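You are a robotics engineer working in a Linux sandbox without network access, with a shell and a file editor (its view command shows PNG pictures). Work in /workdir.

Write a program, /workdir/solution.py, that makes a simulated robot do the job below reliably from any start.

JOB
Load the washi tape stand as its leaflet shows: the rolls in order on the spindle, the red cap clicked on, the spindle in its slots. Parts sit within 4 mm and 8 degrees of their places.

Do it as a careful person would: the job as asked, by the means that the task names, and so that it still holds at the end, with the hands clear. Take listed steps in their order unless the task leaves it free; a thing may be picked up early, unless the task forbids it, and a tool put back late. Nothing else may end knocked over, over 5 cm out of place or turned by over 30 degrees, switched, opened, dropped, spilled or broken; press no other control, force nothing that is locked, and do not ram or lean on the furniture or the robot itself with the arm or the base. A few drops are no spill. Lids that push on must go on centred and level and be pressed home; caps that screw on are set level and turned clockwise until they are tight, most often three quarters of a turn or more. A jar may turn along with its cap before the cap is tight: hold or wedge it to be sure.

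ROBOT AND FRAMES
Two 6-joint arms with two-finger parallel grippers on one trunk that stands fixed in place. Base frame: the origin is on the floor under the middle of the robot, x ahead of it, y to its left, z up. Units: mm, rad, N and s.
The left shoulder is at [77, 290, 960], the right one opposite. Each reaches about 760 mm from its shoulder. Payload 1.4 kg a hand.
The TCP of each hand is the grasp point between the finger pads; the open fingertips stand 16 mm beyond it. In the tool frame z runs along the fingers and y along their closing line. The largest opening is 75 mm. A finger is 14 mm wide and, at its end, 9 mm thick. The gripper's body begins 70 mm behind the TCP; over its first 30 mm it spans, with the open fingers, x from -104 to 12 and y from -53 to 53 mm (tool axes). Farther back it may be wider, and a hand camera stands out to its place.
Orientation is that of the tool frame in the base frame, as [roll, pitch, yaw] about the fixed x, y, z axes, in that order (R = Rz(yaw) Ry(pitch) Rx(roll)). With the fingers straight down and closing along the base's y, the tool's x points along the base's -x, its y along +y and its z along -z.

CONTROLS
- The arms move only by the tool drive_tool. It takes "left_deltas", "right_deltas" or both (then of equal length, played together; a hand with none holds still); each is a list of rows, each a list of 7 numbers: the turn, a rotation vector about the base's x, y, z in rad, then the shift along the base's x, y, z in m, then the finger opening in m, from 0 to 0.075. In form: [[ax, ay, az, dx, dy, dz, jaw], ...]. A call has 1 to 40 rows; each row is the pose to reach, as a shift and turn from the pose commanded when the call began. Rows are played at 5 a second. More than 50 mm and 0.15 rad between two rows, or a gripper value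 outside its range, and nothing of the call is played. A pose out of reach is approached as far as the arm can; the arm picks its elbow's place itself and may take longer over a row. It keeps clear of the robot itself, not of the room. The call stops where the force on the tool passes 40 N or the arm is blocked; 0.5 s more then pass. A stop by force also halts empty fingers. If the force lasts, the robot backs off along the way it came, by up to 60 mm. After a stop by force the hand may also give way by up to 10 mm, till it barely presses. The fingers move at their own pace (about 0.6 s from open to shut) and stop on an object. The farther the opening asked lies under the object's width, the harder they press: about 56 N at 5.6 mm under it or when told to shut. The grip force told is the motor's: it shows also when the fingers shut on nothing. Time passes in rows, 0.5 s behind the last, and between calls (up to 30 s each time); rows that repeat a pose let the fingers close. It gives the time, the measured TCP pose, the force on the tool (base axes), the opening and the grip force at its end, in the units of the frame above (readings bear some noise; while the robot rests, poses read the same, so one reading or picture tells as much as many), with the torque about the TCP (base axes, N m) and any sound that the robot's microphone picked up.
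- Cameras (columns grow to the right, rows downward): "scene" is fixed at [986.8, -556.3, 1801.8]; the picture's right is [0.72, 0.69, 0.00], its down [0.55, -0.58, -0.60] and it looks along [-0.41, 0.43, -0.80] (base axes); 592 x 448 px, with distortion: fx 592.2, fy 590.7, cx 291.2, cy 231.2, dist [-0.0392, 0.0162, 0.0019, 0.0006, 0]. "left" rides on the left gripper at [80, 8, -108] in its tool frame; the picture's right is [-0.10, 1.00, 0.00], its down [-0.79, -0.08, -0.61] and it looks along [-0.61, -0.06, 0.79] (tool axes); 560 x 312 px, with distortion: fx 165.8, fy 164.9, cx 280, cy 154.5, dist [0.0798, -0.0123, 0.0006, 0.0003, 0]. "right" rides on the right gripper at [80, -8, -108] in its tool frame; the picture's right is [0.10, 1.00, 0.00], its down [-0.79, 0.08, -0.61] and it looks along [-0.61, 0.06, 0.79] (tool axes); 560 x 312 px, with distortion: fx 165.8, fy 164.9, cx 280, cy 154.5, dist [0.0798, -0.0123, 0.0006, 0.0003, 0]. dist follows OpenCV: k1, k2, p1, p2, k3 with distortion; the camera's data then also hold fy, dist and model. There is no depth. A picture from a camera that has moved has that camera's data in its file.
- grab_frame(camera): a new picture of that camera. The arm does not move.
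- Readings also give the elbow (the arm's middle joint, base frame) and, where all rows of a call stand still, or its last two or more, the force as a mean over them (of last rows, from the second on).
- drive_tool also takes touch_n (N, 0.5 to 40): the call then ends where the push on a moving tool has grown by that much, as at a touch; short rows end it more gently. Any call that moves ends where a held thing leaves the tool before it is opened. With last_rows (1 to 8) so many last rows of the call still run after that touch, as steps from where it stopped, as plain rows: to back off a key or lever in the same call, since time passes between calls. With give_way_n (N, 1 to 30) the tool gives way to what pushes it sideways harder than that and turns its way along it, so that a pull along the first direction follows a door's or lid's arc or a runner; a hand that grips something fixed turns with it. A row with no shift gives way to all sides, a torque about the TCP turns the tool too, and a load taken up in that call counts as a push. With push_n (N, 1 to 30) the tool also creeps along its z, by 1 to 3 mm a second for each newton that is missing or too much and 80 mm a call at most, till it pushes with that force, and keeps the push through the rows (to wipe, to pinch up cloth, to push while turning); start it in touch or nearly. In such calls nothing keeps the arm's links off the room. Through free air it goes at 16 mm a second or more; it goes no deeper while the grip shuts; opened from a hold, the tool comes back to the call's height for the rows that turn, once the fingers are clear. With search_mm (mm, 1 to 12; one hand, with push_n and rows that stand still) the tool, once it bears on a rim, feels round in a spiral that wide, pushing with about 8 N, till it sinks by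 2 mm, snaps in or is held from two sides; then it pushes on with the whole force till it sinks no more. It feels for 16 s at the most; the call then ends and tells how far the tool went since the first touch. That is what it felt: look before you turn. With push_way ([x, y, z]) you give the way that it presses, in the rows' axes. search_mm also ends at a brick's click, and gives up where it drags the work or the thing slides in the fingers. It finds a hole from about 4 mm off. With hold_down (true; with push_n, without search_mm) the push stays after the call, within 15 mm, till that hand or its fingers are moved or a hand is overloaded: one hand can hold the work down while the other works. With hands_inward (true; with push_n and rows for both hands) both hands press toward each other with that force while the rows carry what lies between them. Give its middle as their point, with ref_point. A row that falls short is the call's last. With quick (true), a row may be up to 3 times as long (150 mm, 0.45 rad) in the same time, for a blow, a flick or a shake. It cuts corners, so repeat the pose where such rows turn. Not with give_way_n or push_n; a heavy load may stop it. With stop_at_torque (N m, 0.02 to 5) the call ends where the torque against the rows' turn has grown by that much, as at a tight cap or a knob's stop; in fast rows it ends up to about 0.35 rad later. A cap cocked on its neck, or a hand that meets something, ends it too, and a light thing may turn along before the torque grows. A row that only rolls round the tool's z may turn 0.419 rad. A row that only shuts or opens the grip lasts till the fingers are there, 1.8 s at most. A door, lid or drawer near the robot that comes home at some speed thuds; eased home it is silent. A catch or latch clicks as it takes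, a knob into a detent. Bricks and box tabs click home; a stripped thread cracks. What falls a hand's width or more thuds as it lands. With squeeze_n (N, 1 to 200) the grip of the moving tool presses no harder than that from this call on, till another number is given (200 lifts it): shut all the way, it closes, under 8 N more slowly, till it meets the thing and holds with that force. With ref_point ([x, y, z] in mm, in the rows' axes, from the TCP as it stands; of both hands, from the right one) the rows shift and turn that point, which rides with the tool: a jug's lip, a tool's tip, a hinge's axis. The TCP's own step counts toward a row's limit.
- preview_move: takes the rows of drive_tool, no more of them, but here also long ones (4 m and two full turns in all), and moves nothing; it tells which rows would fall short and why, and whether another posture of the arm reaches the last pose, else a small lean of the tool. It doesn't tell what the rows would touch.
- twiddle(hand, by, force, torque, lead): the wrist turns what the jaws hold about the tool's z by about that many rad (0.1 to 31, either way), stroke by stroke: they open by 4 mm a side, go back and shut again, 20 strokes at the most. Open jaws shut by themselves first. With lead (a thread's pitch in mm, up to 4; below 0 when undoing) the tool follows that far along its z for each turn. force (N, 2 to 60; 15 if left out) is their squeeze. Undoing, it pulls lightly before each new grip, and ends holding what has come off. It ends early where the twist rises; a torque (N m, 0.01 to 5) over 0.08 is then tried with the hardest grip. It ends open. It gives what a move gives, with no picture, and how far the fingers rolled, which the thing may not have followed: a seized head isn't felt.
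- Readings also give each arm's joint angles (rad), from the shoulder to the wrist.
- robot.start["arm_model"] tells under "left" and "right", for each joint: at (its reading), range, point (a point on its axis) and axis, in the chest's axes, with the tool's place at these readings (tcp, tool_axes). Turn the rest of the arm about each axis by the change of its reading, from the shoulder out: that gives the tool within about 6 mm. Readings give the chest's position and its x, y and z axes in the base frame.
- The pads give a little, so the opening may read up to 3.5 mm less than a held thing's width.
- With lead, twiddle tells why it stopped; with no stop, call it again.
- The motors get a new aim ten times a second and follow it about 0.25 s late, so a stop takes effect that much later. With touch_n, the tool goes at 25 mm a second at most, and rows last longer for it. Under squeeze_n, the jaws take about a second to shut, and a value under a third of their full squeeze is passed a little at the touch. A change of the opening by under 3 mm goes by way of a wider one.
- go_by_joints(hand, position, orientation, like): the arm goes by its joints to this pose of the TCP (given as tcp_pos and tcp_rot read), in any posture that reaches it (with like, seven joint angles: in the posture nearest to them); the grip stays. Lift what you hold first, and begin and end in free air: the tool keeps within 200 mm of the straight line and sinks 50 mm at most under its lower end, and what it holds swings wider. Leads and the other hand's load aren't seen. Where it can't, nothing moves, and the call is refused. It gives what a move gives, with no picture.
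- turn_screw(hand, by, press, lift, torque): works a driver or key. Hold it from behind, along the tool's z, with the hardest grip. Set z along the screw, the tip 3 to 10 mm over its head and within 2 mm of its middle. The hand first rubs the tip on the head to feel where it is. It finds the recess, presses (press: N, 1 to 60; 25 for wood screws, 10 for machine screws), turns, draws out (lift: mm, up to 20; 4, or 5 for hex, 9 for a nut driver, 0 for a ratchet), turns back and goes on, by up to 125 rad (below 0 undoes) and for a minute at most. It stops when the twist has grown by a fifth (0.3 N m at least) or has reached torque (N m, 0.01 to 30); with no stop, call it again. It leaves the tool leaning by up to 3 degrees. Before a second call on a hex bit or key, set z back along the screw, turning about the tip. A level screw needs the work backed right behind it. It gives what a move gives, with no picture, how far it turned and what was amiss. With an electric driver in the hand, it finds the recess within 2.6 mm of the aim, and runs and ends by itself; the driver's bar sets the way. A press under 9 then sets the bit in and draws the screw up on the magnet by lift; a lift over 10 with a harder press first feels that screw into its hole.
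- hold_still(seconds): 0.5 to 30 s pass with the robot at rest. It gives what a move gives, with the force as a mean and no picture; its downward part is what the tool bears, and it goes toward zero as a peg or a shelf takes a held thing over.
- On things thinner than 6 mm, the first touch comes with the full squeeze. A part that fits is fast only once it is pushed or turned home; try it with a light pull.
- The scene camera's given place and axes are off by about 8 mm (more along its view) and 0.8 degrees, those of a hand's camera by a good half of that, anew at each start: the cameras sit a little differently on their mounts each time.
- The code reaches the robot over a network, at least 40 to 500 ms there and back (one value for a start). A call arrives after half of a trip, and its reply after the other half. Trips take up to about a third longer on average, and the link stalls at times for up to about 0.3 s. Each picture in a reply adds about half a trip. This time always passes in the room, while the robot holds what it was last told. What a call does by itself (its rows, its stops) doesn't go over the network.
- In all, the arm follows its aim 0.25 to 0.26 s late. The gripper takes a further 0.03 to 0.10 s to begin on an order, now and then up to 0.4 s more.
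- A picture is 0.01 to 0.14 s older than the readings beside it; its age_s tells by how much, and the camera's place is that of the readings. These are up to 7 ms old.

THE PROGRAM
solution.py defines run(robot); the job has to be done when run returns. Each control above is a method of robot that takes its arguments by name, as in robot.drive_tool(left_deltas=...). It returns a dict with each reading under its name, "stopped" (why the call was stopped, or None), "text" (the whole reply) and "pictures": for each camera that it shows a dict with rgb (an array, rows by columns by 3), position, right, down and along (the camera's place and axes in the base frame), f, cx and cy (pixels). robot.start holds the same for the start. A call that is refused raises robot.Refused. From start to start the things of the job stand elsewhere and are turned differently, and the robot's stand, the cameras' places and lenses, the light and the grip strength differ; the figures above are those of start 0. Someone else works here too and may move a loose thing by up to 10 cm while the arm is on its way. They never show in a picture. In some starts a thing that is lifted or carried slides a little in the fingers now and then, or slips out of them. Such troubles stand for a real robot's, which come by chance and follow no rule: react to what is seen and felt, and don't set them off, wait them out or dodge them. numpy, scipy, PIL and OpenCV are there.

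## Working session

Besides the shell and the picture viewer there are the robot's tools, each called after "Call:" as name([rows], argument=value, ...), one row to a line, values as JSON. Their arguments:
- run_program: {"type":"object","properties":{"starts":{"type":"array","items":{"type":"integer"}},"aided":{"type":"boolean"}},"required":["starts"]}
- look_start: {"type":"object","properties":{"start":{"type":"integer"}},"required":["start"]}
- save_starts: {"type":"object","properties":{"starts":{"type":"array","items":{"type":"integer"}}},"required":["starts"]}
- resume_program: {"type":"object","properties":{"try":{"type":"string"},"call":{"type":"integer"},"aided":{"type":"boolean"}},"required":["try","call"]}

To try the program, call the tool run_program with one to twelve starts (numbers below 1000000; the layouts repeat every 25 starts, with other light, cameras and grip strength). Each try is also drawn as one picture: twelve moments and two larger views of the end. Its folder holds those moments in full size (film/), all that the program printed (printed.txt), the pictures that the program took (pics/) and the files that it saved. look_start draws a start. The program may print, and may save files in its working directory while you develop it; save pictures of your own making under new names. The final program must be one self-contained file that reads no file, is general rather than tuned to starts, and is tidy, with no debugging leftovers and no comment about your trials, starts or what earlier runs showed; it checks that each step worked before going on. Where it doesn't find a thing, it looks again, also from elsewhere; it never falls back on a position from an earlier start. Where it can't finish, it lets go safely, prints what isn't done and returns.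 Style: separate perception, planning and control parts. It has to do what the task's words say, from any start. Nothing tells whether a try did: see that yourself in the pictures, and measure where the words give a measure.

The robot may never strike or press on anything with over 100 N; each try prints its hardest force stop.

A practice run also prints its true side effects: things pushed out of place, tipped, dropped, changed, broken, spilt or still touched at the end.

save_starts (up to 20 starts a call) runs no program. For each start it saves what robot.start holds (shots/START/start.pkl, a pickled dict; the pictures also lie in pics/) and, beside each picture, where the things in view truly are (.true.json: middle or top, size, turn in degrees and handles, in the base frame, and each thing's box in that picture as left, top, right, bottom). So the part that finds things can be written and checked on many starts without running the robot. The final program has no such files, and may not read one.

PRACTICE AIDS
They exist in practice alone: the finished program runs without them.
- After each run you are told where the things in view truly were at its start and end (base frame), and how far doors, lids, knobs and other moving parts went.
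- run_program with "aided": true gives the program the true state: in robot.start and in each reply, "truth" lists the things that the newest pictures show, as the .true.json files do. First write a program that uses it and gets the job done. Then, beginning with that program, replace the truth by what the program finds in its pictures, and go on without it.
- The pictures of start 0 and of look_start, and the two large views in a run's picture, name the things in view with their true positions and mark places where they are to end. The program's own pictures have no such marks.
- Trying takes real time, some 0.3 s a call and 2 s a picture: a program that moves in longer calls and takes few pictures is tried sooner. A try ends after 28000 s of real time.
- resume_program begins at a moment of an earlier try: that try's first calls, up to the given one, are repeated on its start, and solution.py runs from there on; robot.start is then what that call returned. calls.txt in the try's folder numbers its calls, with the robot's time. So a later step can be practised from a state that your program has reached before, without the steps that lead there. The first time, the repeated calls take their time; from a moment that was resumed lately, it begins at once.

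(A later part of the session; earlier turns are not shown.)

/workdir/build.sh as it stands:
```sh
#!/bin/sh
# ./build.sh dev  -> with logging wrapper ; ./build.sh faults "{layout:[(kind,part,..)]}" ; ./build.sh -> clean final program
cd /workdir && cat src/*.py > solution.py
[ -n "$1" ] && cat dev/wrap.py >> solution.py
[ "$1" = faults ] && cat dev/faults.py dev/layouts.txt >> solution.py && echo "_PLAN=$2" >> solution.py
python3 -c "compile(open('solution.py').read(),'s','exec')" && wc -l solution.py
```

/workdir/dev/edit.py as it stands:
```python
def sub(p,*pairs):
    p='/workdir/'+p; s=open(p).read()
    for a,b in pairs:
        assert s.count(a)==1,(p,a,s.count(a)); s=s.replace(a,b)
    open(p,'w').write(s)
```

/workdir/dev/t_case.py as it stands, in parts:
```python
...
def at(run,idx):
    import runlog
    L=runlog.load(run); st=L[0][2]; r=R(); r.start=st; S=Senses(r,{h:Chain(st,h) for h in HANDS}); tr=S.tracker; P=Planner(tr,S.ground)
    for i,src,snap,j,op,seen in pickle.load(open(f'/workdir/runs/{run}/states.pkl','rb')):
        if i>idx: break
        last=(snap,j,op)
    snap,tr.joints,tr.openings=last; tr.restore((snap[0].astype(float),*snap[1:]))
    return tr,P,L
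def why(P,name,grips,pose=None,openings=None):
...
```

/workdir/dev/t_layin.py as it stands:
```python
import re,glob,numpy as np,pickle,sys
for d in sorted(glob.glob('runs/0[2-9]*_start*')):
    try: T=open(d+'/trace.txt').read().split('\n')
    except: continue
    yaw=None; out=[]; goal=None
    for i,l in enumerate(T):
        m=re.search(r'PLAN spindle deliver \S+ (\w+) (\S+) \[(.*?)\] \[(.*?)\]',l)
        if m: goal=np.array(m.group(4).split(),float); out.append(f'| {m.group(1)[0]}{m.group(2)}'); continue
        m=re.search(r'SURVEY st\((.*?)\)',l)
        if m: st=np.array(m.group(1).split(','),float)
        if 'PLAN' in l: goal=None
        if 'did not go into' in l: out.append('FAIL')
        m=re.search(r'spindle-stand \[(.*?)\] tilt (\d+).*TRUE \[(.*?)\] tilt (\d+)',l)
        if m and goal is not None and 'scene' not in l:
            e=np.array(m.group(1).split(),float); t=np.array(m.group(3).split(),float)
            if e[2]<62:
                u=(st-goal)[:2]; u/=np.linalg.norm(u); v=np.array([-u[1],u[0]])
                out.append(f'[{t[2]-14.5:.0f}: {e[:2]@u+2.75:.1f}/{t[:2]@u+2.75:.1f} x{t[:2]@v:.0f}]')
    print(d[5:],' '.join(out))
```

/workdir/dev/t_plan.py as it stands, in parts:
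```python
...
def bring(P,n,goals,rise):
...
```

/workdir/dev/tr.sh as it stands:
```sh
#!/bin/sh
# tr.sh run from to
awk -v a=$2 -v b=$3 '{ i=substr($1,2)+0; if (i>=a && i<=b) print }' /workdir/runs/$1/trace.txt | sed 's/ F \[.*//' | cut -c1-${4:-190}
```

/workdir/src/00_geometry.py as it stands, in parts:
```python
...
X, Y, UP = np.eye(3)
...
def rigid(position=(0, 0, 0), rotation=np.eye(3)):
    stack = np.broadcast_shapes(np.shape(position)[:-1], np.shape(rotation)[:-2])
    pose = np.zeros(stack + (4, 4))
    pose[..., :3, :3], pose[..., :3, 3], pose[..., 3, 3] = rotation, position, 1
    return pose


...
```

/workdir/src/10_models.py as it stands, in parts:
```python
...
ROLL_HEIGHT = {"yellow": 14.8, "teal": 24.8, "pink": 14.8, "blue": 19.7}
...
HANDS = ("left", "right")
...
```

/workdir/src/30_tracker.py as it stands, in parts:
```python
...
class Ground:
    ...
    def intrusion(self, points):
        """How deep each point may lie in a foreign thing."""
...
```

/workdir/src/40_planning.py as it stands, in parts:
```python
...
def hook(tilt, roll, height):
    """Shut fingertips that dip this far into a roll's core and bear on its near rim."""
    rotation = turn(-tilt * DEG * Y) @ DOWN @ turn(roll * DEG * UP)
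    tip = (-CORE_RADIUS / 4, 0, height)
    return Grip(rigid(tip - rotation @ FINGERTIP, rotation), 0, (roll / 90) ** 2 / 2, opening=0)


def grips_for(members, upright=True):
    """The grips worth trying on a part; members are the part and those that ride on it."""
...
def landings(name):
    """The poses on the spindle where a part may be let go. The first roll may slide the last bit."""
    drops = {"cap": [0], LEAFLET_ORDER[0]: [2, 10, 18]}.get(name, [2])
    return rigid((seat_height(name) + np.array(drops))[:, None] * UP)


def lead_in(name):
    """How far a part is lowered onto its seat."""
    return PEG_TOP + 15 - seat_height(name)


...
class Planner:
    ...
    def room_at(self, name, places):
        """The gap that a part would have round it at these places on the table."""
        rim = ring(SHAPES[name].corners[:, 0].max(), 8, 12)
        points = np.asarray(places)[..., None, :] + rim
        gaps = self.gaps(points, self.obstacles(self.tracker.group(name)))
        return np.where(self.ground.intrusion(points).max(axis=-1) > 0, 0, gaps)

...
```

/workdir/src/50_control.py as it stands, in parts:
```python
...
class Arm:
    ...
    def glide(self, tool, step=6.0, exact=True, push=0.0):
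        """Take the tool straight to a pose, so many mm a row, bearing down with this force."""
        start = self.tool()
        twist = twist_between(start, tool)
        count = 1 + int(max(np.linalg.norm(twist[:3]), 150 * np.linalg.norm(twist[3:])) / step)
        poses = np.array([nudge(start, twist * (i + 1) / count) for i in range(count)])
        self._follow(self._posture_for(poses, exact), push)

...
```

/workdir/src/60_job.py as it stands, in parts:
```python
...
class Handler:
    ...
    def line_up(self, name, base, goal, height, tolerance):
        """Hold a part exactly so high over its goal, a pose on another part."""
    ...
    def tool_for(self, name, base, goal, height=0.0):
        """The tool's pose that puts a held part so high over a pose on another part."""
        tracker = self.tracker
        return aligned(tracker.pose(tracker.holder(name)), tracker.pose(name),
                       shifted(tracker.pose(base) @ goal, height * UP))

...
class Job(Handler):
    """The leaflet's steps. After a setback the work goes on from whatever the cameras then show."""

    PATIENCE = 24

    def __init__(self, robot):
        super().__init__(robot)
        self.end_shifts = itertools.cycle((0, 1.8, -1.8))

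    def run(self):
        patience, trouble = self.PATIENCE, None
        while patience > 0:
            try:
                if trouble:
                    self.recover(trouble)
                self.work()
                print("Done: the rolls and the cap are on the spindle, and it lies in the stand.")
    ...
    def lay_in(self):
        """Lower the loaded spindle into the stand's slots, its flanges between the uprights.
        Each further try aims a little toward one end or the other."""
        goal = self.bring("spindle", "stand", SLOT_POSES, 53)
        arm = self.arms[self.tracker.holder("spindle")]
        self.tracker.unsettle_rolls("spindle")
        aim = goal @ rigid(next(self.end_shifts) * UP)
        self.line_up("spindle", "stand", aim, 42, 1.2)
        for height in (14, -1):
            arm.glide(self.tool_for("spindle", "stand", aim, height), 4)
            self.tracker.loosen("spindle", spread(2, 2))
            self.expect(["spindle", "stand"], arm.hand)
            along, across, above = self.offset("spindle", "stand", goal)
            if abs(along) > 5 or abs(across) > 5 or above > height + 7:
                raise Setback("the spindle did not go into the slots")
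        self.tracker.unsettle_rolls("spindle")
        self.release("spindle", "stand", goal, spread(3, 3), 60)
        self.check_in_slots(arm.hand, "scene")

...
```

```bash
cd /workdir && python3 - <<'E'
import sys; sys.path.insert(0,'dev')
from edit import sub
sub('src/60_job.py',
('''    PATIENCE = 24

    def __init__(self, robot):
        super().__init__(robot)
        self.end_shifts = itertools.cycle((0, 1.8, -1.8))
''','''    PATIENCE = 24
'''),
('''its flanges between the uprights.
        Each further try aims a little toward one end or the other."""''','''its flanges between the uprights."""'''),
('''        aim = goal @ rigid(next(self.end_shifts) * UP)
        self.line_up("spindle", "stand", aim, 42, 1.2)
        for height in (14, -1):
            arm.glide(self.tool_for("spindle", "stand", aim, height), 4)''','''        self.line_up("spindle", "stand", goal, 42, 1.2)
        for height, highest in ((14, 21), (-1, 10)):
            arm.glide(self.tool_for("spindle", "stand", goal, height), 4)'''),
('above > height + 7:','above > highest:'))
E
./build.sh dev; ls runs/025_start27/
```

```text
2384 solution.py
calls.txt
film
film.png
log.pkl
pics
printed.txt
solution.py
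states.pkl
trace.txt
```

View /workdir/runs/025_start27/film.png

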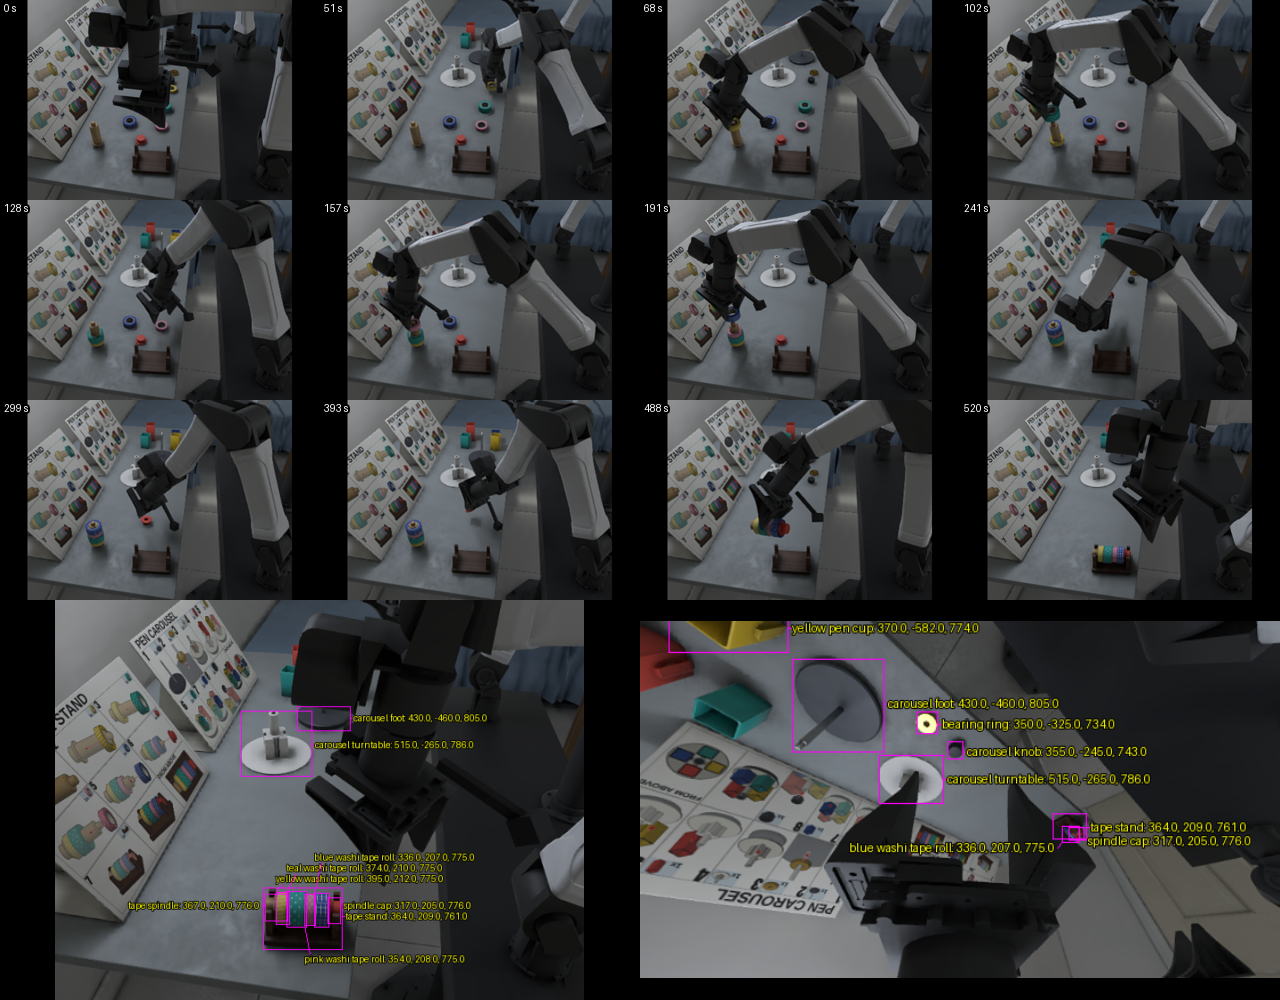

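Call:
run_program(starts=[75,76,77,78,79,80,81,82,83,84,85,86], aided=true)

```text
start 75: the program ran to its end; ended at 479 s after 174 calls; force stops 0; side effects: none; picture: runs/026_start75/film.png
truly, at the start (base frame, mm): tape stand middle [509.0, -90.0, 761.0], turned 178.0 degrees; tape spindle middle [476.0, 54.0, 783.0], turned 178.0 degrees; yellow washi tape roll middle [597.0, 11.0, 737.0], turned -17.0 degrees; teal washi tape roll middle [689.0, -110.0, 742.0], turned 11.0 degrees; pink washi tape roll middle [342.0, 104.0, 737.0], turned -126.0 degrees; blue washi tape roll middle [374.0, -152.0, 740.0], turned 57.0 degrees; spindle cap middle [367.0, -20.0, 739.0], turned 53.0 degrees; tape stand leaflet middle [588.0, 284.0, 863.0], turned -11.0 degrees
truly, at the end (base frame, mm): tape stand middle [509.0, -90.0, 761.0], turned 178.0 degrees; tape spindle middle [513.0, -90.0, 776.0], turned 89.0 degrees; yellow washi tape roll middle [541.0, -91.0, 775.0], turned -92.0 degrees; teal washi tape roll middle [521.0, -90.0, 775.0], turned -92.0 degrees; pink washi tape roll middle [499.0, -90.0, 775.0], turned 88.0 degrees; blue washi tape roll middle [482.0, -89.0, 775.0], turned -92.0 degrees; spindle cap middle [463.0, -88.0, 776.0], turned -92.0 degrees; tape stand leaflet middle [588.0, 284.0, 863.0], turned -11.0 degrees
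Done: the rolls and the cap are on the spindle, and it lies in the stand.
calls 175 pics 63 real 1339 cpu 119 t 478.2

start 76: the program ran to its end; ended at 411 s after 173 calls; force stops 0; side effects: none; picture: runs/026_start76/film.png
truly, at the start (base frame, mm): tape stand middle [477.0, -5.0, 761.0], turned 13.0 degrees; tape spindle middle [453.0, 179.0, 783.0], turned 52.0 degrees; yellow washi tape roll middle [531.0, 105.0, 737.0], turned -133.0 degrees; teal washi tape roll middle [553.0, -135.0, 742.0], turned 77.0 degrees; pink washi tape roll middle [622.0, 12.0, 737.0], turned 117.0 degrees; blue washi tape roll middle [391.0, 120.0, 740.0], turned -97.0 degrees; spindle cap middle [417.0, 252.0, 739.0], turned -104.0 degrees; tape stand leaflet middle [750.0, 290.0, 863.0], turned -30.0 degrees; carousel knob middle [636.0, -205.0, 743.0], turned -45.0 degrees
truly, at the end (base frame, mm): tape stand middle [477.0, -5.0, 761.0], turned 13.0 degrees; yellow washi tape roll middle [507.0, 1.0, 775.0], turned -77.0 degrees; teal washi tape roll middle [487.0, -4.0, 775.0], turned -77.0 degrees; pink washi tape roll middle [466.0, -8.0, 775.0], turned -77.0 degrees; blue washi tape roll middle [449.0, -12.0, 775.0], turned 103.0 degrees; spindle cap middle [430.0, -17.0, 776.0], turned -77.0 degrees
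Done: the rolls and the cap are on the spindle, and it lies in the stand.
calls 174 pics 64 real 1237 cpu 113 t 410.1

start 77: the program ran to its end; ended at 360 s after 158 calls; force stops 0; side effects: none; picture: runs/026_start77/film.png
truly, at the start (base frame, mm): tape stand middle [364.0, 209.0, 761.0], turned -175.0 degrees; tape spindle middle [559.0, 161.0, 783.0], turned 142.0 degrees; yellow washi tape roll middle [348.0, -184.0, 737.0], turned 150.0 degrees; teal washi tape roll middle [358.0, -55.0, 742.0], turned 25.0 degrees; pink washi tape roll middle [357.0, 48.0, 737.0], turned -42.0 degrees; blue washi tape roll middle [476.0, 48.0, 740.0], turned -165.0 degrees; spindle cap middle [417.0, 123.0, 739.0], turned 156.0 degrees; carousel knob middle [355.0, -245.0, 743.0], turned -90.0 degrees; bearing ring middle [350.0, -325.0, 734.0], turned -90.0 degrees; carousel turntable middle [515.0, -265.0, 786.0], turned -70.0 degrees; tape stand leaflet middle [744.0, 38.0, 863.0], turned -90.0 degrees
truly, at the end (base frame, mm): tape stand middle [364.0, 209.0, 761.0], turned -175.0 degrees; tape spindle middle [367.0, 209.0, 776.0], turned -85.0 degrees; yellow washi tape roll middle [394.0, 212.0, 775.0], turned -85.0 degrees; teal washi tape roll middle [373.0, 210.0, 775.0], turned 95.0 degrees; pink washi tape roll middle [353.0, 208.0, 775.0], turned 95.0 degrees; blue washi tape roll middle [335.0, 206.0, 775.0], turned -85.0 degrees; spindle cap middle [317.0, 205.0, 776.0], turned -85.0 degrees; bearing ring middle [350.0, -325.0, 734.0], turned -90.0 degrees; carousel knob middle [355.0, -245.0, 743.0], turned -90.0 degrees; carousel foot middle [430.0, -460.0, 805.0], turned -90.0 degrees; carousel turntable middle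 [515.0, -265.0, 786.0], turned -70.0 degrees; yellow pen cup middle [370.0, -582.0, 774.0], turned -98.0 degrees
Done: the rolls and the cap are on the spindle, and it lies in the stand.
calls 159 pics 61 real 1158 cpu 103 t 359.3

start 78: the program ran to its end; ended at 394 s after 182 calls; force stops 0; side effects: none; picture: runs/026_start78/film.png
truly, at the start (base frame, mm): tape stand middle [525.0, 16.0, 761.0], turned -44.0 degrees; tape spindle middle [502.0, 186.0, 783.0], turned -69.0 degrees; yellow washi tape roll middle [405.0, 209.0, 737.0], turned -1.0 degrees; teal washi tape roll middle [383.0, 42.0, 742.0], turned 175.0 degrees; pink washi tape roll middle [326.0, 107.0, 737.0], turned 78.0 degrees; blue washi tape roll middle [261.0, 186.0, 740.0], turned 77.0 degrees; spindle cap middle [341.0, 260.0, 739.0], turned -136.0 degrees; tape stand leaflet middle [653.0, 333.0, 863.0], turned -45.0 degrees; carousel knob middle [601.0, -170.0, 743.0], turned -45.0 degrees
truly, at the end (base frame, mm): tape stand middle [525.0, 16.0, 761.0], turned -44.0 degrees; tape spindle middle [528.0, 13.0, 776.0], turned -134.0 degrees; yellow washi tape roll middle [548.0, -6.0, 775.0], turned -134.0 degrees; teal washi tape roll middle [534.0, 8.0, 775.0], turned 46.0 degrees; pink washi tape roll middle [518.0, 23.0, 775.0], turned -135.0 degrees; blue washi tape roll middle [506.0, 35.0, 775.0], turned 46.0 degrees; spindle cap middle [492.0, 48.0, 776.0], turned 46.0 degrees; tape stand leaflet middle [653.0, 333.0, 863.0], turned -45.0 degrees
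Setback: the blue moved
Done: the rolls and the cap are on the spindle, and it lies in the stand.
calls 183 pics 68 real 1241 cpu 116 t 393.8

start 79: the program ran to its end; ended at 422 s after 196 calls; force stops 0; side effects: none; picture: runs/026_start79/film.png
truly, at the start (base frame, mm): tape stand middle [457.0, 90.0, 761.0], turned -15.0 degrees; tape spindle middle [526.0, -164.0, 783.0], turned -155.0 degrees; yellow washi tape roll middle [600.0, 108.0, 737.0], turned 124.0 degrees; teal washi tape roll middle [384.0, -92.0, 742.0], turned 145.0 degrees; pink washi tape roll middle [573.0, -101.0, 737.0], turned 167.0 degrees; blue washi tape roll middle [329.0, 51.0, 740.0], turned 40.0 degrees; spindle cap middle [407.0, 215.0, 739.0], turned 123.0 degrees; carousel knob middle [636.0, -276.0, 743.0], turned -45.0 degrees
truly, at the end (base frame, mm): tape stand middle [458.0, 90.0, 761.0], turned -15.0 degrees; tape spindle middle [460.0, 89.0, 776.0], turned 75.0 degrees; yellow washi tape roll middle [486.0, 82.0, 775.0], turned -105.0 degrees; teal washi tape roll middle [466.0, 87.0, 775.0], turned 75.0 degrees; pink washi tape roll middle [446.0, 93.0, 775.0], turned 75.0 degrees; blue washi tape roll middle [429.0, 97.0, 775.0], turned -105.0 degrees; spindle cap middle [411.0, 102.0, 776.0], turned -105.0 degrees
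Setback: the spindle did not go into the slots
Done: the rolls and the cap are on the spindle, and it lies in the stand.
calls 197 pics 77 real 1314 cpu 134 t 421.9

start 80: the program ran to its end; ended at 217 s after 79 calls; force stops 0; side effects: none; picture: runs/026_start80/film.png
truly, at the start (base frame, mm): tape stand middle [464.0, 260.0, 761.0], turned 147.0 degrees; tape spindle middle [495.0, -61.0, 783.0], turned -127.0 degrees; yellow washi tape roll middle [475.0, 43.0, 737.0], turned 77.0 degrees; teal washi tape roll middle [564.0, 11.0, 742.0], turned -162.0 degrees; pink washi tape roll middle [675.0, 63.0, 737.0], turned 100.0 degrees; blue washi tape roll middle [565.0, 143.0, 740.0], turned -109.0 degrees; spindle cap middle [393.0, 17.0, 739.0], turned -104.0 degrees; tape stand leaflet middle [708.0, 295.0, 863.0], turned -50.0 degrees
truly, at the end (base frame, mm): tape stand middle [464.0, 260.0, 761.0], turned 147.0 degrees; tape spindle middle [495.0, -61.0, 783.0], turned -127.0 degrees; yellow washi tape roll middle [496.0, -61.0, 755.0], turned 68.0 degrees; teal washi tape roll middle [495.0, -62.0, 775.0], turned -171.0 degrees; pink washi tape roll middle [727.0, 55.0, 737.0], turned 101.0 degrees; blue washi tape roll middle [565.0, 143.0, 740.0], turned -109.0 degrees; spindle cap middle [393.0, 17.0, 739.0], turned -104.0 degrees
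Setback: the pink moved
Setback: no way found to take the pink to its place
Setback: no way found to take the pink to its place
Setback: no way found to take the pink to its place
Not done: the pink onto the spindle, the blue onto the spindle, the cap onto the spindle, the spindle into the stand
calls 80 pics 34 real 679 cpu 89 t 217.2

start 81: the program ran to its end; ended at 400 s after 177 calls; force stops 0; side effects: none; picture: runs/026_start81/film.png
truly, at the start (base frame, mm): tape stand middle [474.0, 72.0, 761.0], turned -179.0 degrees; tape spindle middle [372.0, 4.0, 783.0], turned -87.0 degrees; yellow washi tape roll middle [632.0, 75.0, 737.0], turned -52.0 degrees; teal washi tape roll middle [519.0, -102.0, 742.0], turned 122.0 degrees; pink washi tape roll middle [577.0, 134.0, 737.0], turned 49.0 degrees; blue washi tape roll middle [511.0, 206.0, 740.0], turned 139.0 degrees; spindle cap middle [316.0, 218.0, 739.0], turned -36.0 degrees; carousel knob middle [601.0, -170.0, 743.0], turned -45.0 degrees; tape stand leaflet middle [703.0, 310.0, 863.0], turned -51.0 degrees; bearing ring middle [654.0, -230.0, 734.0], turned -45.0 degrees
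truly, at the end (base frame, mm): tape stand middle [474.0, 72.0, 761.0], turned -179.0 degrees; tape spindle middle [476.0, 72.0, 776.0], turned 92.0 degrees; yellow washi tape roll middle [504.0, 73.0, 775.0], turned 92.0 degrees; teal washi tape roll middle [483.0, 72.0, 775.0], turned -89.0 degrees; pink washi tape roll middle [462.0, 72.0, 775.0], turned -88.0 degrees; blue washi tape roll middle [445.0, 71.0, 775.0], turned -89.0 degrees; spindle cap middle [426.0, 71.0, 776.0], turned 91.0 degrees
Setback: the cap moved
Done: the rolls and the cap are on the spindle, and it lies in the stand.
calls 178 pics 67 real 1242 cpu 117 t 399.6

start 82: the program ran to its end; ended at 407 s after 167 calls; force stops 0; side effects: none; picture: runs/026_start82/film.png
truly, at the start (base frame, mm): tape stand middle [473.0, -34.0, 761.0], turned -90.0 degrees; tape spindle middle [466.0, 112.0, 783.0], turned 179.0 degrees; yellow washi tape roll middle [379.0, -153.0, 737.0], turned 113.0 degrees; teal washi tape roll middle [574.0, -151.0, 742.0], turned 85.0 degrees; pink washi tape roll middle [555.0, 107.0, 737.0], turned -99.0 degrees; blue washi tape roll middle [426.0, 197.0, 740.0], turned -47.0 degrees; spindle cap middle [382.0, 77.0, 739.0], turned 88.0 degrees; carousel knob middle [405.0, -295.0, 743.0], turned -90.0 degrees; bearing ring middle [400.0, -375.0, 734.0], turned -90.0 degrees; carousel turntable middle [565.0, -315.0, 786.0], turned -70.0 degrees
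truly, at the end (base frame, mm): tape stand middle [473.0, -34.0, 761.0], turned -90.0 degrees; tape spindle middle [473.0, -37.0, 776.0], turned 0.0 degrees; yellow washi tape roll middle [473.0, -65.0, 775.0], turned 0.0 degrees; teal washi tape roll middle [473.0, -44.0, 775.0], turned 1.0 degrees; pink washi tape roll middle [473.0, -23.0, 775.0], turned -180.0 degrees; blue washi tape roll middle [473.0, -6.0, 775.0], turned -180.0 degrees; spindle cap middle [473.0, 13.0, 776.0], turned -180.0 degrees; carousel knob middle [405.0, -295.0, 743.0], turned -90.0 degrees; bearing ring middle [400.0, -375.0, 734.0], turned -90.0 degrees; carousel foot middle [480.0, -510.0, 805.0], turned -90.0 degrees; carousel turntable middle [565.0, -315.0, 786.0], turned -70.0 degrees; yellow pen cup middle [420.0, -632.0, 774.0], turned -98.0 degrees
Setback: the yellow moved
Done: the rolls and the cap are on the spindle, and it lies in the stand.
calls 168 pics 64 real 1242 cpu 128 t 406.5

start 83: the program ran to its end; ended at 338 s after 157 calls; force stops 0; side effects: none; picture: runs/026_start83/film.png
truly, at the start (base frame, mm): tape stand middle [513.0, 42.0, 761.0], turned -126.0 degrees; tape spindle middle [340.0, 42.0, 783.0], turned -16.0 degrees; yellow washi tape roll middle [606.0, -2.0, 737.0], turned 164.0 degrees; teal washi tape roll middle [448.0, -109.0, 742.0], turned 150.0 degrees; pink washi tape roll middle [524.0, -149.0, 737.0], turned -144.0 degrees; blue washi tape roll middle [433.0, 126.0, 740.0], turned -179.0 degrees; spindle cap middle [542.0, 181.0, 739.0], turned 26.0 degrees
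truly, at the end (base frame, mm): tape stand middle [513.0, 42.0, 761.0], turned -126.0 degrees; tape spindle middle [515.0, 45.0, 776.0], turned 144.0 degrees; yellow washi tape roll middle [531.0, 68.0, 775.0], turned -36.0 degrees; teal washi tape roll middle [519.0, 51.0, 775.0], turned -35.0 degrees; pink washi tape roll middle [507.0, 34.0, 775.0], turned -36.0 degrees; blue washi tape roll middle [497.0, 19.0, 775.0], turned -36.0 degrees; spindle cap middle [486.0, 4.0, 776.0], turned 144.0 degrees
Done: the rolls and the cap are on the spindle, and it lies in the stand.
calls 158 pics 60 real 1172 cpu 105 t 337.7

start 84: the program ran to its end; ended at 474 s after 185 calls; force stops 0; side effects: none; picture: runs/026_start84/film.png
truly, at the start (base frame, mm): tape stand middle [517.0, -63.0, 761.0], turned -119.0 degrees; tape spindle middle [401.0, -2.0, 783.0], turned -89.0 degrees; yellow washi tape roll middle [690.0, -7.0, 737.0], turned -7.0 degrees; teal washi tape roll middle [571.0, -227.0, 742.0], turned 26.0 degrees; pink washi tape roll middle [543.0, 124.0, 737.0], turned 21.0 degrees; blue washi tape roll middle [317.0, 55.0, 740.0], turned 69.0 degrees; spindle cap middle [407.0, 99.0, 739.0], turned -172.0 degrees; tape stand leaflet middle [686.0, 225.0, 863.0], turned -41.0 degrees; carousel knob middle [636.0, -276.0, 743.0], turned -45.0 degrees
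truly, at the end (base frame, mm): tape stand middle [517.0, -63.0, 761.0], turned -119.0 degrees; tape spindle middle [518.0, -61.0, 776.0], turned 150.0 degrees; yellow washi tape roll middle [532.0, -37.0, 775.0], turned -30.0 degrees; teal washi tape roll middle [522.0, -56.0, 775.0], turned -29.0 degrees; pink washi tape roll middle [511.0, -73.0, 775.0], turned -30.0 degrees; blue washi tape roll middle [503.0, -89.0, 775.0], turned -30.0 degrees; spindle cap middle [493.0, -105.0, 776.0], turned 150.0 degrees
Done: the rolls and the cap are on the spindle, and it lies in the stand.
calls 186 pics 68 real 1319 cpu 116 t 473.2

start 85: the program ran to its end; ended at 419 s after 165 calls; force stops 0; side effects: none; picture: runs/026_start85/film.png
truly, at the start (base frame, mm): tape stand middle [545.0, 152.0, 761.0], turned -43.0 degrees; tape spindle middle [433.0, 55.0, 783.0], turned -180.0 degrees; yellow washi tape roll middle [636.0, 50.0, 737.0], turned -90.0 degrees; teal washi tape roll middle [524.0, 17.0, 742.0], turned -148.0 degrees; pink washi tape roll middle [538.0, -89.0, 737.0], turned -13.0 degrees; blue washi tape roll middle [377.0, 167.0, 740.0], turned -29.0 degrees; spindle cap middle [514.0, 270.0, 739.0], turned -131.0 degrees; tape stand leaflet middle [702.0, 321.0, 863.0], turned -38.0 degrees; carousel knob middle [636.0, -205.0, 743.0], turned -45.0 degrees; bearing ring middle [689.0, -265.0, 734.0], turned -45.0 degrees
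truly, at the end (base frame, mm): tape stand middle [545.0, 152.0, 761.0], turned -43.0 degrees; tape spindle middle [548.0, 150.0, 776.0], turned -133.0 degrees; yellow washi tape roll middle [568.0, 131.0, 775.0], turned 47.0 degrees; teal washi tape roll middle [553.0, 145.0, 775.0], turned 47.0 degrees; pink washi tape roll middle [537.0, 159.0, 775.0], turned 47.0 degrees; blue washi tape roll middle [525.0, 171.0, 775.0], turned 47.0 degrees; spindle cap middle [511.0, 184.0, 776.0], turned -133.0 degrees
Setback: the pink moved
Done: the rolls and the cap are on the spindle, and it lies in the stand.
calls 166 pics 64 real 1265 cpu 108 t 417.9

start 86: the program ran to its end; ended at 429 s after 194 calls; force stops 0; side effects: none; picture: runs/026_start86/film.png
truly, at the start (base frame, mm): tape stand middle [497.0, 20.0, 761.0], turned -127.0 degrees; tape spindle middle [507.0, -108.0, 783.0], turned 135.0 degrees; yellow washi tape roll middle [677.0, 48.0, 737.0], turned 64.0 degrees; teal washi tape roll middle [570.0, -166.0, 742.0], turned -15.0 degrees; pink washi tape roll middle [328.0, 116.0, 737.0], turned 41.0 degrees; blue washi tape roll middle [532.0, 160.0, 740.0], turned -39.0 degrees; spindle cap middle [389.0, 54.0, 739.0], turned -84.0 degrees
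truly, at the end (base frame, mm): tape stand middle [497.0, 20.0, 761.0], turned -127.0 degrees; tape spindle middle [499.0, 22.0, 776.0], turned -37.0 degrees; yellow washi tape roll middle [515.0, 44.0, 775.0], turned 143.0 degrees; teal washi tape roll middle [503.0, 28.0, 775.0], turned 143.0 degrees; pink washi tape roll middle [490.0, 11.0, 775.0], turned 143.0 degrees; blue washi tape roll middle [480.0, -3.0, 775.0], turned 143.0 degrees; spindle cap middle [468.0, -18.0, 776.0], turned -37.0 degrees
Done: the rolls and the cap are on the spindle, and it lies in the stand.
calls 195 pics 67 real 1266 cpu 106 t 428.9
```

```bash
cd /workdir; dev/tr.sh 026_start80 50 80 200; cat dev/t_case.py; python3 dev/t_layin.py | grep 026 | cut -c1-300
```

```text
[50]   travel left 4 [673.  87. 779.] miss [-4.5 -1.7 -9.5] [ 0.4  1.2 -0.3]
[51]   retry left []
[51]   look left  pi9!1.0 bl18!0.1
[51]   find pink True [739.  92. 730.] tilt 0
[51] SETBACK the pink moved
[53]   glide miss [ -1.6   0.1 -10.1] [ 0.2  0.6 -0.1]
[56]   look scene st92 sp70 ca97 ye54 te94 pi99 bl85
[56]   look left  pi96
[56]   look right st62 sp56 ca0!0.1 ye14!0.4 te81 pi78
[56] SURVEY st(464, 281, 760) sp(506, -39, 783) ca(401, 34, 738) pi(736, 86, 737) bl(570, 167, 740) lost 
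[56] PLAN pink pick inf left 5 [736.  86. 730.] [736.  86. 730.] 
[56] SETBACK no way found to take the pink to its place
[58]   glide miss [-2.9  0.3 -7.9] [ 0.4  0.7 -0.1]
[61]   look scene st91 sp69 ca97 ye53 te94 pi99 bl86
[61]   look left  pi98
[61]   look right st62 sp63 ca0!0.1 ye18!0.4 te81 pi82
[61] SURVEY st(464, 281, 760) sp(506, -39, 783) ca(401, 34, 738) pi(736, 85, 737) bl(570, 168, 740) lost 
[62]   travel left 2 [ 239.  315. 1016.] miss [-1.2 -0.3  0.7] [ 0.  -0.1  0.1]
[65]   look scene st92 sp70 ca97 ye52 te94 pi99 bl81
[65]   look left  st81 sp45 ca88 ye41 te67 pi64 bl63
[65]   look right st58 sp57 ca0!0.1 ye19!0.4 te82 pi85
[65] SURVEY st(464, 281, 760) sp(506, -39, 783) ca(401, 34, 738) pi(736, 85, 737) bl(570, 167, 740) lost 
[65] PLAN pink pick inf left 5 [736.  85. 730.] [736.  85. 730.] 
[65] SETBACK no way found to take the pink to its place
[69]   look scene st92 sp67 ca97 ye56 te94 pi99 bl81
[69]   look left  st80 sp58 ca86 ye40 te80 pi66 bl67
[69]   look right st62 sp56 ca0!0.1 ye21!0.4 te83 pi85
[69] SURVEY st(464, 280, 760) sp(506, -39, 783) ca(401, 34, 738) pi(736, 85, 737) bl(570, 167, 740) lost 
[70]   travel right 2 [ 240. -315. 1013.] miss [-0.   0.2 -2.4] [-0.1  0.8 -0.1]
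[73]   look scene st93 sp68 ca97 ye53 te94 pi99 bl82
[73]   look left  st79 sp53 ca87 ye45 te81 pi66 bl65
[73]   look right st47 sp56 ye11!0.4 te78 pi100
[73] SURVEY st(464, 280, 760) sp(506, -39, 782) ca(401, 34, 738) pi(736, 85, 737) bl(570, 167, 740) lost 
[73] PLAN pink pick inf left 5 [736.  85. 730.] [736.  85. 730.] 
[73] SETBACK no way found to take the pink to its place
from t_plan import *
def at(run,idx):
    import runlog
    L=runlog.load(run); st=L[0][2]; r=R(); r.start=st; S=Senses(r,{h:Chain(st,h) for h in HANDS}); tr=S.tracker; P=Planner(tr,S.ground)
    for i,src,snap,j,op,seen in pickle.load(open(f'/workdir/runs/{run}/states.pkl','rb')):
        if i>idx: break
        last=(snap,j,op)
    snap,tr.joints,tr.openings=last; tr.restore((snap[0].astype(float),*snap[1:]))
    return tr,P,L
def why(P,name,grips,pose=None,openings=None):
  tr=P.tracker; pose=tr.pose(name) if pose is None else pose
  for h in HANDS:
    for k,gr in enumerate(grips):
        tools=pose@SPINS@gr.tool; q,c=P.reach(h,tools); ok=np.isfinite(c)
        q2,c2=P.reach(h,shifted(tools,35*UP),q); ok&=np.isfinite(c2)&(carry(tools,np.vstack([PALM,[(80,0,-108)]]))[...,2].min(axis=-1)>TABLE_Z)
        if not ok.any(): continue
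        o=P.obstacles(tr.group(name))
        f,bd,i=P.clearances(h,q[ok],openings or [gr.opening],o,o+P.members_at(name,pose))
        print(h,k,round(gr.tilt),'spins',np.flatnonzero(ok),'c',c[ok].round(1),'fing',f.round(),'body',bd.round(),'intr',i.round(),'room',P.room_from_robot(h,q[ok]).round())
026_start75 | r-40 [40: 0.6/0.4 x3] [40: 1.2/0.9 x-1] [14: 0.6/-1.1 x-2] [0: -0.7/-1.1 x-2]
026_start76 | l-40 [40: 2.9/2.8 x0] [42: -0.0/-1.2 x1] [12: 1.6/0.6 x-1] [0: 0.7/0.8 x0]
026_start77 | l-45
026_start78 | l-40 [40: 0.5/-0.1 x-1] [42: 0.5/-0.8 x1] [14: 0.5/-1.5 x0] [0: -1.0/-2.2 x-1]
026_start79 | r-46 [38: 0.8/3.2 x1] [24: -0.3/1.8 x-0] FAIL | r-46 [42: -1.3/-1.9 x2] [42: -0.4/-1.6 x1] [18: -1.0/-1.9 x2] [2: 0.5/0.6 x0]
026_start80 
026_start81 | l-45 [40: -0.4/-0.4 x-3] [42: 0.5/-0.2 x0] [16: 0.7/0.8 x1] [0: 0.5/0.8 x0]
026_start82 | l-41 [40: 0.9/-0.2 x0] [14: 0.7/-0.2 x0] [0: 0.0/-0.2 x0]
026_start83 | r-41 [42: -0.6/-0.3 x-1] [14: 0.1/-0.3 x-1] [2: -1.1/-0.9 x-0]
026_start84 | r-46 [42: 1.1/0.5 x-0] [42: 0.2/-0.0 x0] [16: 0.6/0.8 x1] [2: 0.2/1.4 x0]
026_start85 | l-41 [40: 1.8/1.3 x-1] [40: 0.8/-0.1 x0] [14: 0.0/-0.8 x1] [0: -0.8/-0.8 x-1]
026_start86 | r-40 [38: -0.3/-0.7 x-2] [40: 0.0/-0.3 x-1] [16: 0.2/0.5 x-0] [2: -0.0/0.9 x1]
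```

View /workdir/runs/026_start80/film.png

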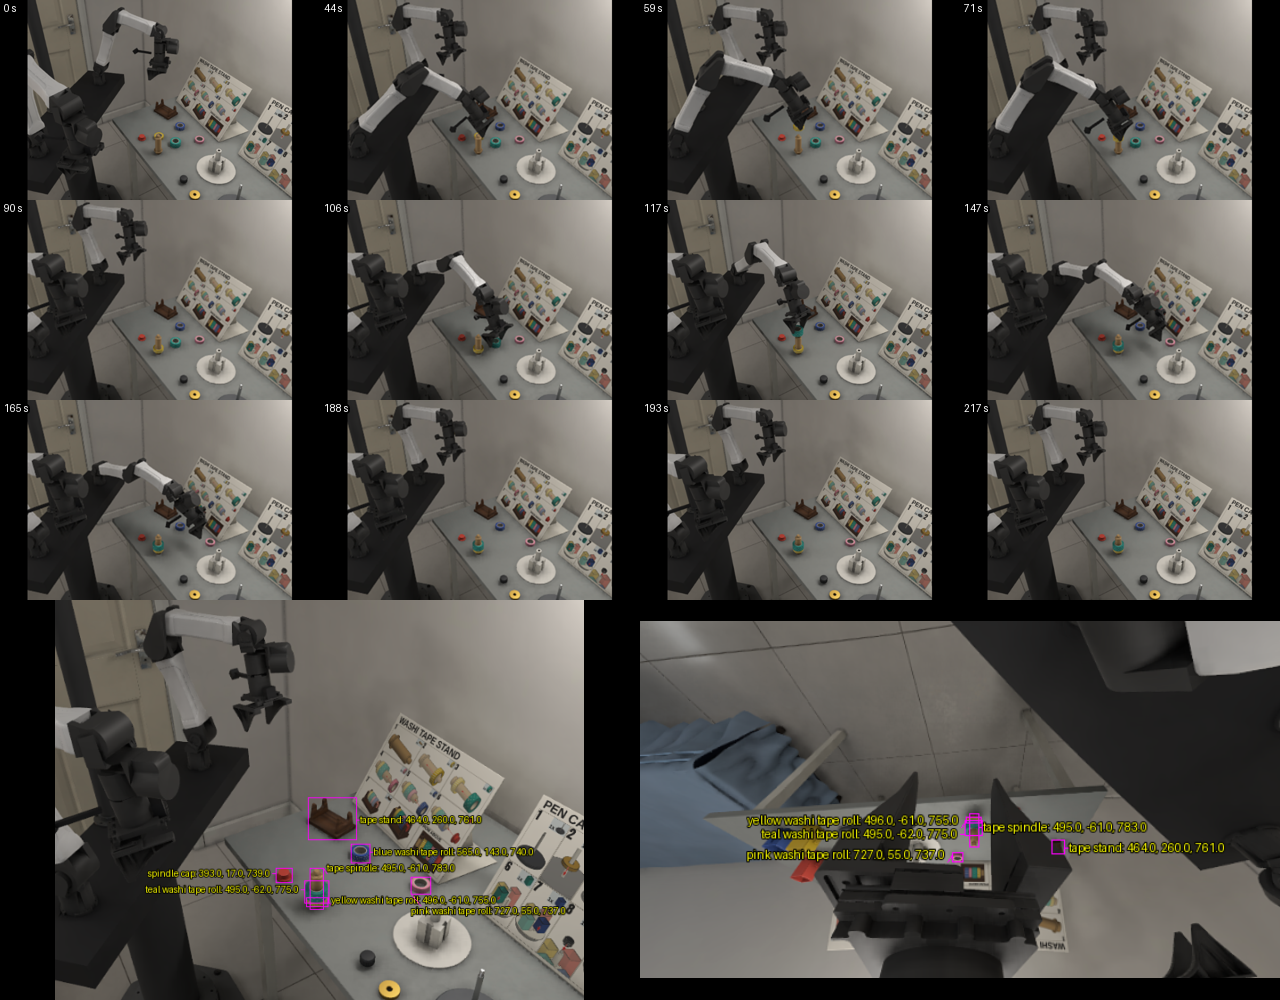

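```bash
cd /workdir/dev && cat > /tmp/c.py <<'E'
import sys; sys.path.insert(0,'/workdir/dev')
from t_case import *
tr,P,L=at('026_start80',73)
print({h:tr.errors[h].round(3) for h in HANDS},{h:P.chains[h].base for h in HANDS})
name='pink'
pose=tr.pose(name); print(pose[:3,3],[np.linalg.norm((pose[:3,3]-P.chains[h].base)[:2]) for h in HANDS])
hooks = [hook(tilt, roll, ROLL_HEIGHT[name] - 4) for tilt in (36, 44, 50, 56, 60,64,68,72) for roll in (-90, -68, -45, 0, 45, 68, 90)]
why(P,name,hooks,openings=[0])
print('grips'); why(P,name,grips_for([name]))
print(P.chains['left'].low,P.chains['left'].high, P.chains['left'].points)
E
OMP_NUM_THREADS=1 python3 /tmp/c.py; cat t_moved.py; grep -h "find.*True" ../runs/0*/trace.txt | wc -l
```

```text
{'left': array([-0.04,  0.02, -0.03,  0.04,  0.04, -0.02]), 'right': array([ 0.05, -0.02,  0.01, -0.1 ,  0.  ,  0.06])} {'left': array([ 59.84, 299.81, 919.  ]), 'right': array([  59.96, -300.19,  919.  ])}
[736.23  85.18 729.88] [np.float64(709.6270477314895), np.float64(778.3608248315337)]
left 7 0 spins [ 0  1 35] c [1.1 2.8 1.1] fing [8. 8. 8.] body [31. 20. 31.] intr [26.  0. 63.] room [118. 114. 123.]
left 13 0 spins [32 33 34] c [1.4 1.1 1.4] fing [8. 8. 8.] body [31. 30. 30.] intr [90. 46. 20.] room [120. 115. 110.]
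left 14 0 spins [ 0  1 33 34 35] c [0.8 1.7 1.6 0.6 0.7] fing [8. 8. 8. 8. 8.] body [21. 15. 22. 21. 21.] intr [ 14.   0. 126.  95.  53.] room [117. 112. 130. 126. 123.]
left 15 24 spins [ 0  1 34 35] c [0.6 0.9 0.8 0.5] fing [6. 6. 6. 6.] body [21. 20. 21. 21.] intr [16.  0. 90. 47.] room [117. 113. 127. 122.]
left 16 40 spins [ 0 35] c [1.  0.9] fing [6. 6.] body [24. 24.] intr [12. 50.] room [117. 121.]
left 18 40 spins [32 33 34] c [1.3 0.9 1.1] fing [6. 6. 6.] body [27. 27. 27.] intr [75. 27. 25.] room [122. 117. 113.]
left 19 24 spins [31 32 33 34 35] c [1.3 0.7 0.5 0.6 1.6] fing [6. 6. 6. 6. 6.] body [21. 21. 21. 21. 21.] intr [151.  98.  37.  22.  22.] room [125. 120. 116. 111. 107.]
left 20 0 spins [32 33 34 35] c [0.9 0.7 0.6 0.9] fing [8. 8. 8. 8.] body [21. 20. 20. 20.] intr [91. 50. 19. 19.] room [120. 115. 110. 106.]
left 21 0 spins [ 0  1 33 34 35] c [0.8 1.3 0.6 0.6 0.7] fing [7. 7. 7. 7. 7.] body [11.  7. 12. 11. 11.] intr [ 12.   0. 132.  88.  44.] room [117. 112. 131. 126. 123.]
left 22 29 spins [ 0  1  2 33 34 35] c [0.5 0.6 1.  0.6 0.3 0.4] fing [6. 5. 5. 6. 6. 6.] body [11. 10. 10. 11. 11. 11.] intr [ 10.   0.   0. 132.  89.  51.] room [117. 112. 107. 132. 127. 122.]
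left 23 46 spins [ 0  1  2 33 34 35] c [0.3 0.5 1.9 0.7 0.2 0.2] fing [5. 5. 5. 5. 5. 5.] body [ 9.  9.  9. 10. 10. 10.] intr [ 12.  12.   0. 113.  71.  33.] room [115. 111. 107. 130. 125. 120.]
left 24 56 spins [ 0 33 34 35] c [0.8 0.4 0.2 0.2] fing [9. 9. 9. 9.] body [ -3. -10.  -7.  -3.] intr [ 0. 48.  0.  0.] room [110. 123. 119. 115.]
left 25 46 spins [31 32 33 34 35] c [0.8 0.3 0.2 0.2 0.3] fing [5. 5. 5. 5. 5.] body [18. 17. 17. 17.  3.] intr [137.  97.  49.  25.   0.] room [127. 122. 117. 113. 108.]
left 26 29 spins [30 31 32 33 34 35] c [1.8 0.7 0.5 0.4 0.4 0.4] fing [6. 6. 6. 6. 6. 6.] body [12. 11. 11. 11. 11. 11.] intr [211. 158. 101.  60.  21.  21.] room [132. 127. 121. 116. 111. 106.]
left 27 0 spins [ 0 31 32 33 34 35] c [1.3 2.  0.9 0.7 0.6 0.5] fing [7. 7. 7. 7. 7. 7.] body [10. 11. 11. 10. 10. 10.] intr [ 19. 148.  97.  49.  19.  19.] room [102. 127. 122. 116. 111. 106.]
left 28 0 spins [ 0  1 32 33 34 35] c [0.8 1.1 1.8 0.5 0.6 0.6] fing [7. 7. 7. 7. 7. 7.] body [4. 2. 5. 5. 5. 4.] intr [ 11.   0. 187. 139.  91.  40.] room [117. 112. 137. 131. 127. 123.]
left 29 33 spins [ 0  1  2 33 34 35] c [0.5 0.6 0.8 0.3 0.3 0.4] fing [5. 5. 5. 5. 5. 5.] body [4. 4. 4. 5. 4. 4.] intr [  6.   0.   0. 127.  85.  49.] room [117. 111. 106. 132. 127. 122.]
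left 30 51 spins [ 0  1  2 33 34 35] c [0.2 0.3 0.9 0.2 0.1 0.2] fing [5. 5. 5. 5. 5. 5.] body [-1. -1. -1.  0. -0. -1.] intr [  0.   0.   0. 117.  73.  25.] room [115. 110. 105. 130. 125. 120.]
left 31 60 spins [ 0  1 32 33 34 35] c [0.1 1.3 0.4 0.  0.  0. ] fing [8. 8. 9. 9. 9. 8.] body [-15. -15. -14. -14. -14. -15.] intr [ 0.  0. 84. 36.  5.  0.] room [110. 106. 129. 124. 119. 114.]
left 32 51 spins [ 0 31 32 33 34 35] c [0.7 0.5 0.3 0.2 0.2 0.1] fing [5. 5. 5. 5. 5. 5.] body [-10.  11.  11.  10.  10.  -1.] intr [  0. 141. 105.  40.  25.   0.] room [104. 128. 123. 118. 113. 108.]
left 33 33 spins [ 0 30 31 32 33 34 35] c [0.8 1.2 0.7 0.5 0.4 0.4 0.3] fing [5. 5. 5. 5. 5. 5. 5.] body [4. 5. 5. 5. 4. 4. 4.] intr [  0. 210. 167. 110.  67.  21.  21.] room [103. 133. 128. 122. 117. 112. 107.]
left 34 0 spins [ 0 31 32 33 34 35] c [0.8 1.6 0.8 0.7 0.6 0.5] fing [7. 7. 7. 7. 7. 7.] body [3. 4. 4. 4. 4. 3.] intr [ 18. 152. 104.  47.  18.  18.] room [102. 128. 123. 117. 112. 107.]
left 37 55 spins [ 0  1  2 32 33 34 35] c [0.2 0.3 0.5 0.7 0.1 0.1 0.2] fing [4. 4. 4. 5. 5. 5. 5.] body [-12. -12. -13. -11. -11. -12. -12.] intr [  0.   0.   0. 138. 108.  59.  21.] room [115. 110. 105. 135. 130. 126. 120.]
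left 39 55 spins [ 0 30 31 32 33 34 35] c [0.2 1.1 0.4 0.3 0.2 0.2 0.1] fing [4. 5. 5. 5. 5. 4. 4.] body [-8.  2.  2.  1.  1.  1. -6.] intr [  0. 219. 154. 114.  49.  25.   0.] room [104. 134. 129. 124. 119. 114. 109.]
grips
[-2.58 -1.54  0.46 -1.54  0.03 -2.06] [3.02 2.06 3.05 1.54 3.11 2.06] [[  59.84  299.81  919.  ]
 [  79.84  299.02  959.9 ]
 [ 167.44  295.63 1208.9 ]
 [ 419.04  285.98 1193.6 ]
 [ 458.84  284.49 1119.7 ]
 [ 419.54  286.38 1084.3 ]]
from t_plan import *
# random person moves: is there a plan?
rng=np.random.default_rng(int(sys.argv[1])); N=int(sys.argv[2])
for it in range(N):
    s=int(rng.integers(25)); k=int(rng.integers(5)); name=STACK[k]
    tr,g=senses(s); P=Planner(tr,g)
    for n in STACK[:k]: tr.put(n,'spindle',rigid(seat_height(n)*UP),spread(1,1))
    p0=tr.pose(name)[:3,3]
    for _ in range(50):
        a=rng.uniform(0,2*np.pi); d=rng.uniform(45,100); p=p0+d*np.array([np.cos(a),np.sin(a),0])
        if P.room_at(name,p)>12 and p[0]>285: break
    else: continue
    tr.put(name,None,rigid(p),spread(1,1)); t0=time.time()
    o,ok=bring(P,name,tr.pose('spindle')@landings(name),lead_in(name))
    print('OK ' if ok else 'BAD',s,name,p[:2].round(),'room %.0f'%P.room_at(name,p),o,'%.0fs'%(time.time()-t0),flush=True)
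58
```

```bash
cd /workdir && python3 - <<'E'
import sys; sys.path.insert(0,'dev')
from edit import sub
sub('src/40_planning.py',
('''        """The gap that a part would have round it at these places on the table."""''',
'''        """The gap that a part would have round it at these places on the table. The map is
        coarse: a place that it marks as taken counts as cramped."""'''),
('''        return np.where(self.ground.intrusion(points).max(axis=-1) > 0, 0, gaps)''',
'''        return np.minimum(gaps, np.where(self.ground.intrusion(points).max(axis=-1) > 0, 3, np.inf))'''))
E
cd dev; cat t_plan.py; cat > /tmp/c.py <<'E'
import sys; sys.path.insert(0,'/workdir/dev')
from t_case import *
tr,P,L=at('026_start80',73)
name='pink'
print(bring(P,name,tr.pose('spindle')@landings(name),lead_in(name)))
E
OMP_NUM_THREADS=1 python3 /tmp/c.py
```

```text
from lib import *
import os
class R: pass
def senses(s):
    f=f'/tmp/senses{s}.pkl'
    if not os.path.exists(f):
        r=R(); r.start=st=start(s); S=Senses(r,{h:Chain(st,h) for h in HANDS}); pickle.dump((S.tracker,S.ground),open(f,'wb'))
    return pickle.load(open(f,'rb'))
def bring(P,n,goals,rise):
    tr=P.tracker; o=''
    for i in range(7):
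        m=P.next_move(n,goals,rise)
        if not np.isfinite(m.cost): return o+' FAIL',False
        if i==0: o+=f"{m.cost:.1f}"
        if m.action=='pick': tr.put(n,m.hand,inverse(m.grip.tool),spread(1,1)); o+=f"{m.hand[0]}{m.grip.tilt:.0f}"
        elif m.action in('drag','set down'): tr.put(n,None,settled(n,shifted(m.part,0 if m.pull is None else m.pull),np.eye(4)),spread(1,1)); o+='/'+m.action.upper()+'/'
        else: return o,True
    return o+' LOOP',False
def whole(P):
    tr=P.tracker; o=''
    for n in STACK:
        h=seat_height(n); goals=[shifted(tr.pose('spindle'),(h+d)*UP) for d in ((2,) if h>30 else (2,10,18))]
        o+=f" {n[:2]} "+bring(P,n,goals,PEG_TOP+15-h)[0]
        tr.put(n,'spindle',rigid(h*UP),spread(1,1))
    return o+' | '+bring(P,'spindle',tr.pose('stand')@np.array(SLOT_POSES),53)[0]
if __name__=='__main__':
  for s in map(int,sys.argv[1:]):
    tr,g=senses(s); t0=time.time()
    print(s,whole(Planner(tr,g)),'%.0fs'%(time.time()-t0),flush=True)
('10.1/DRAG/l46', True)
```

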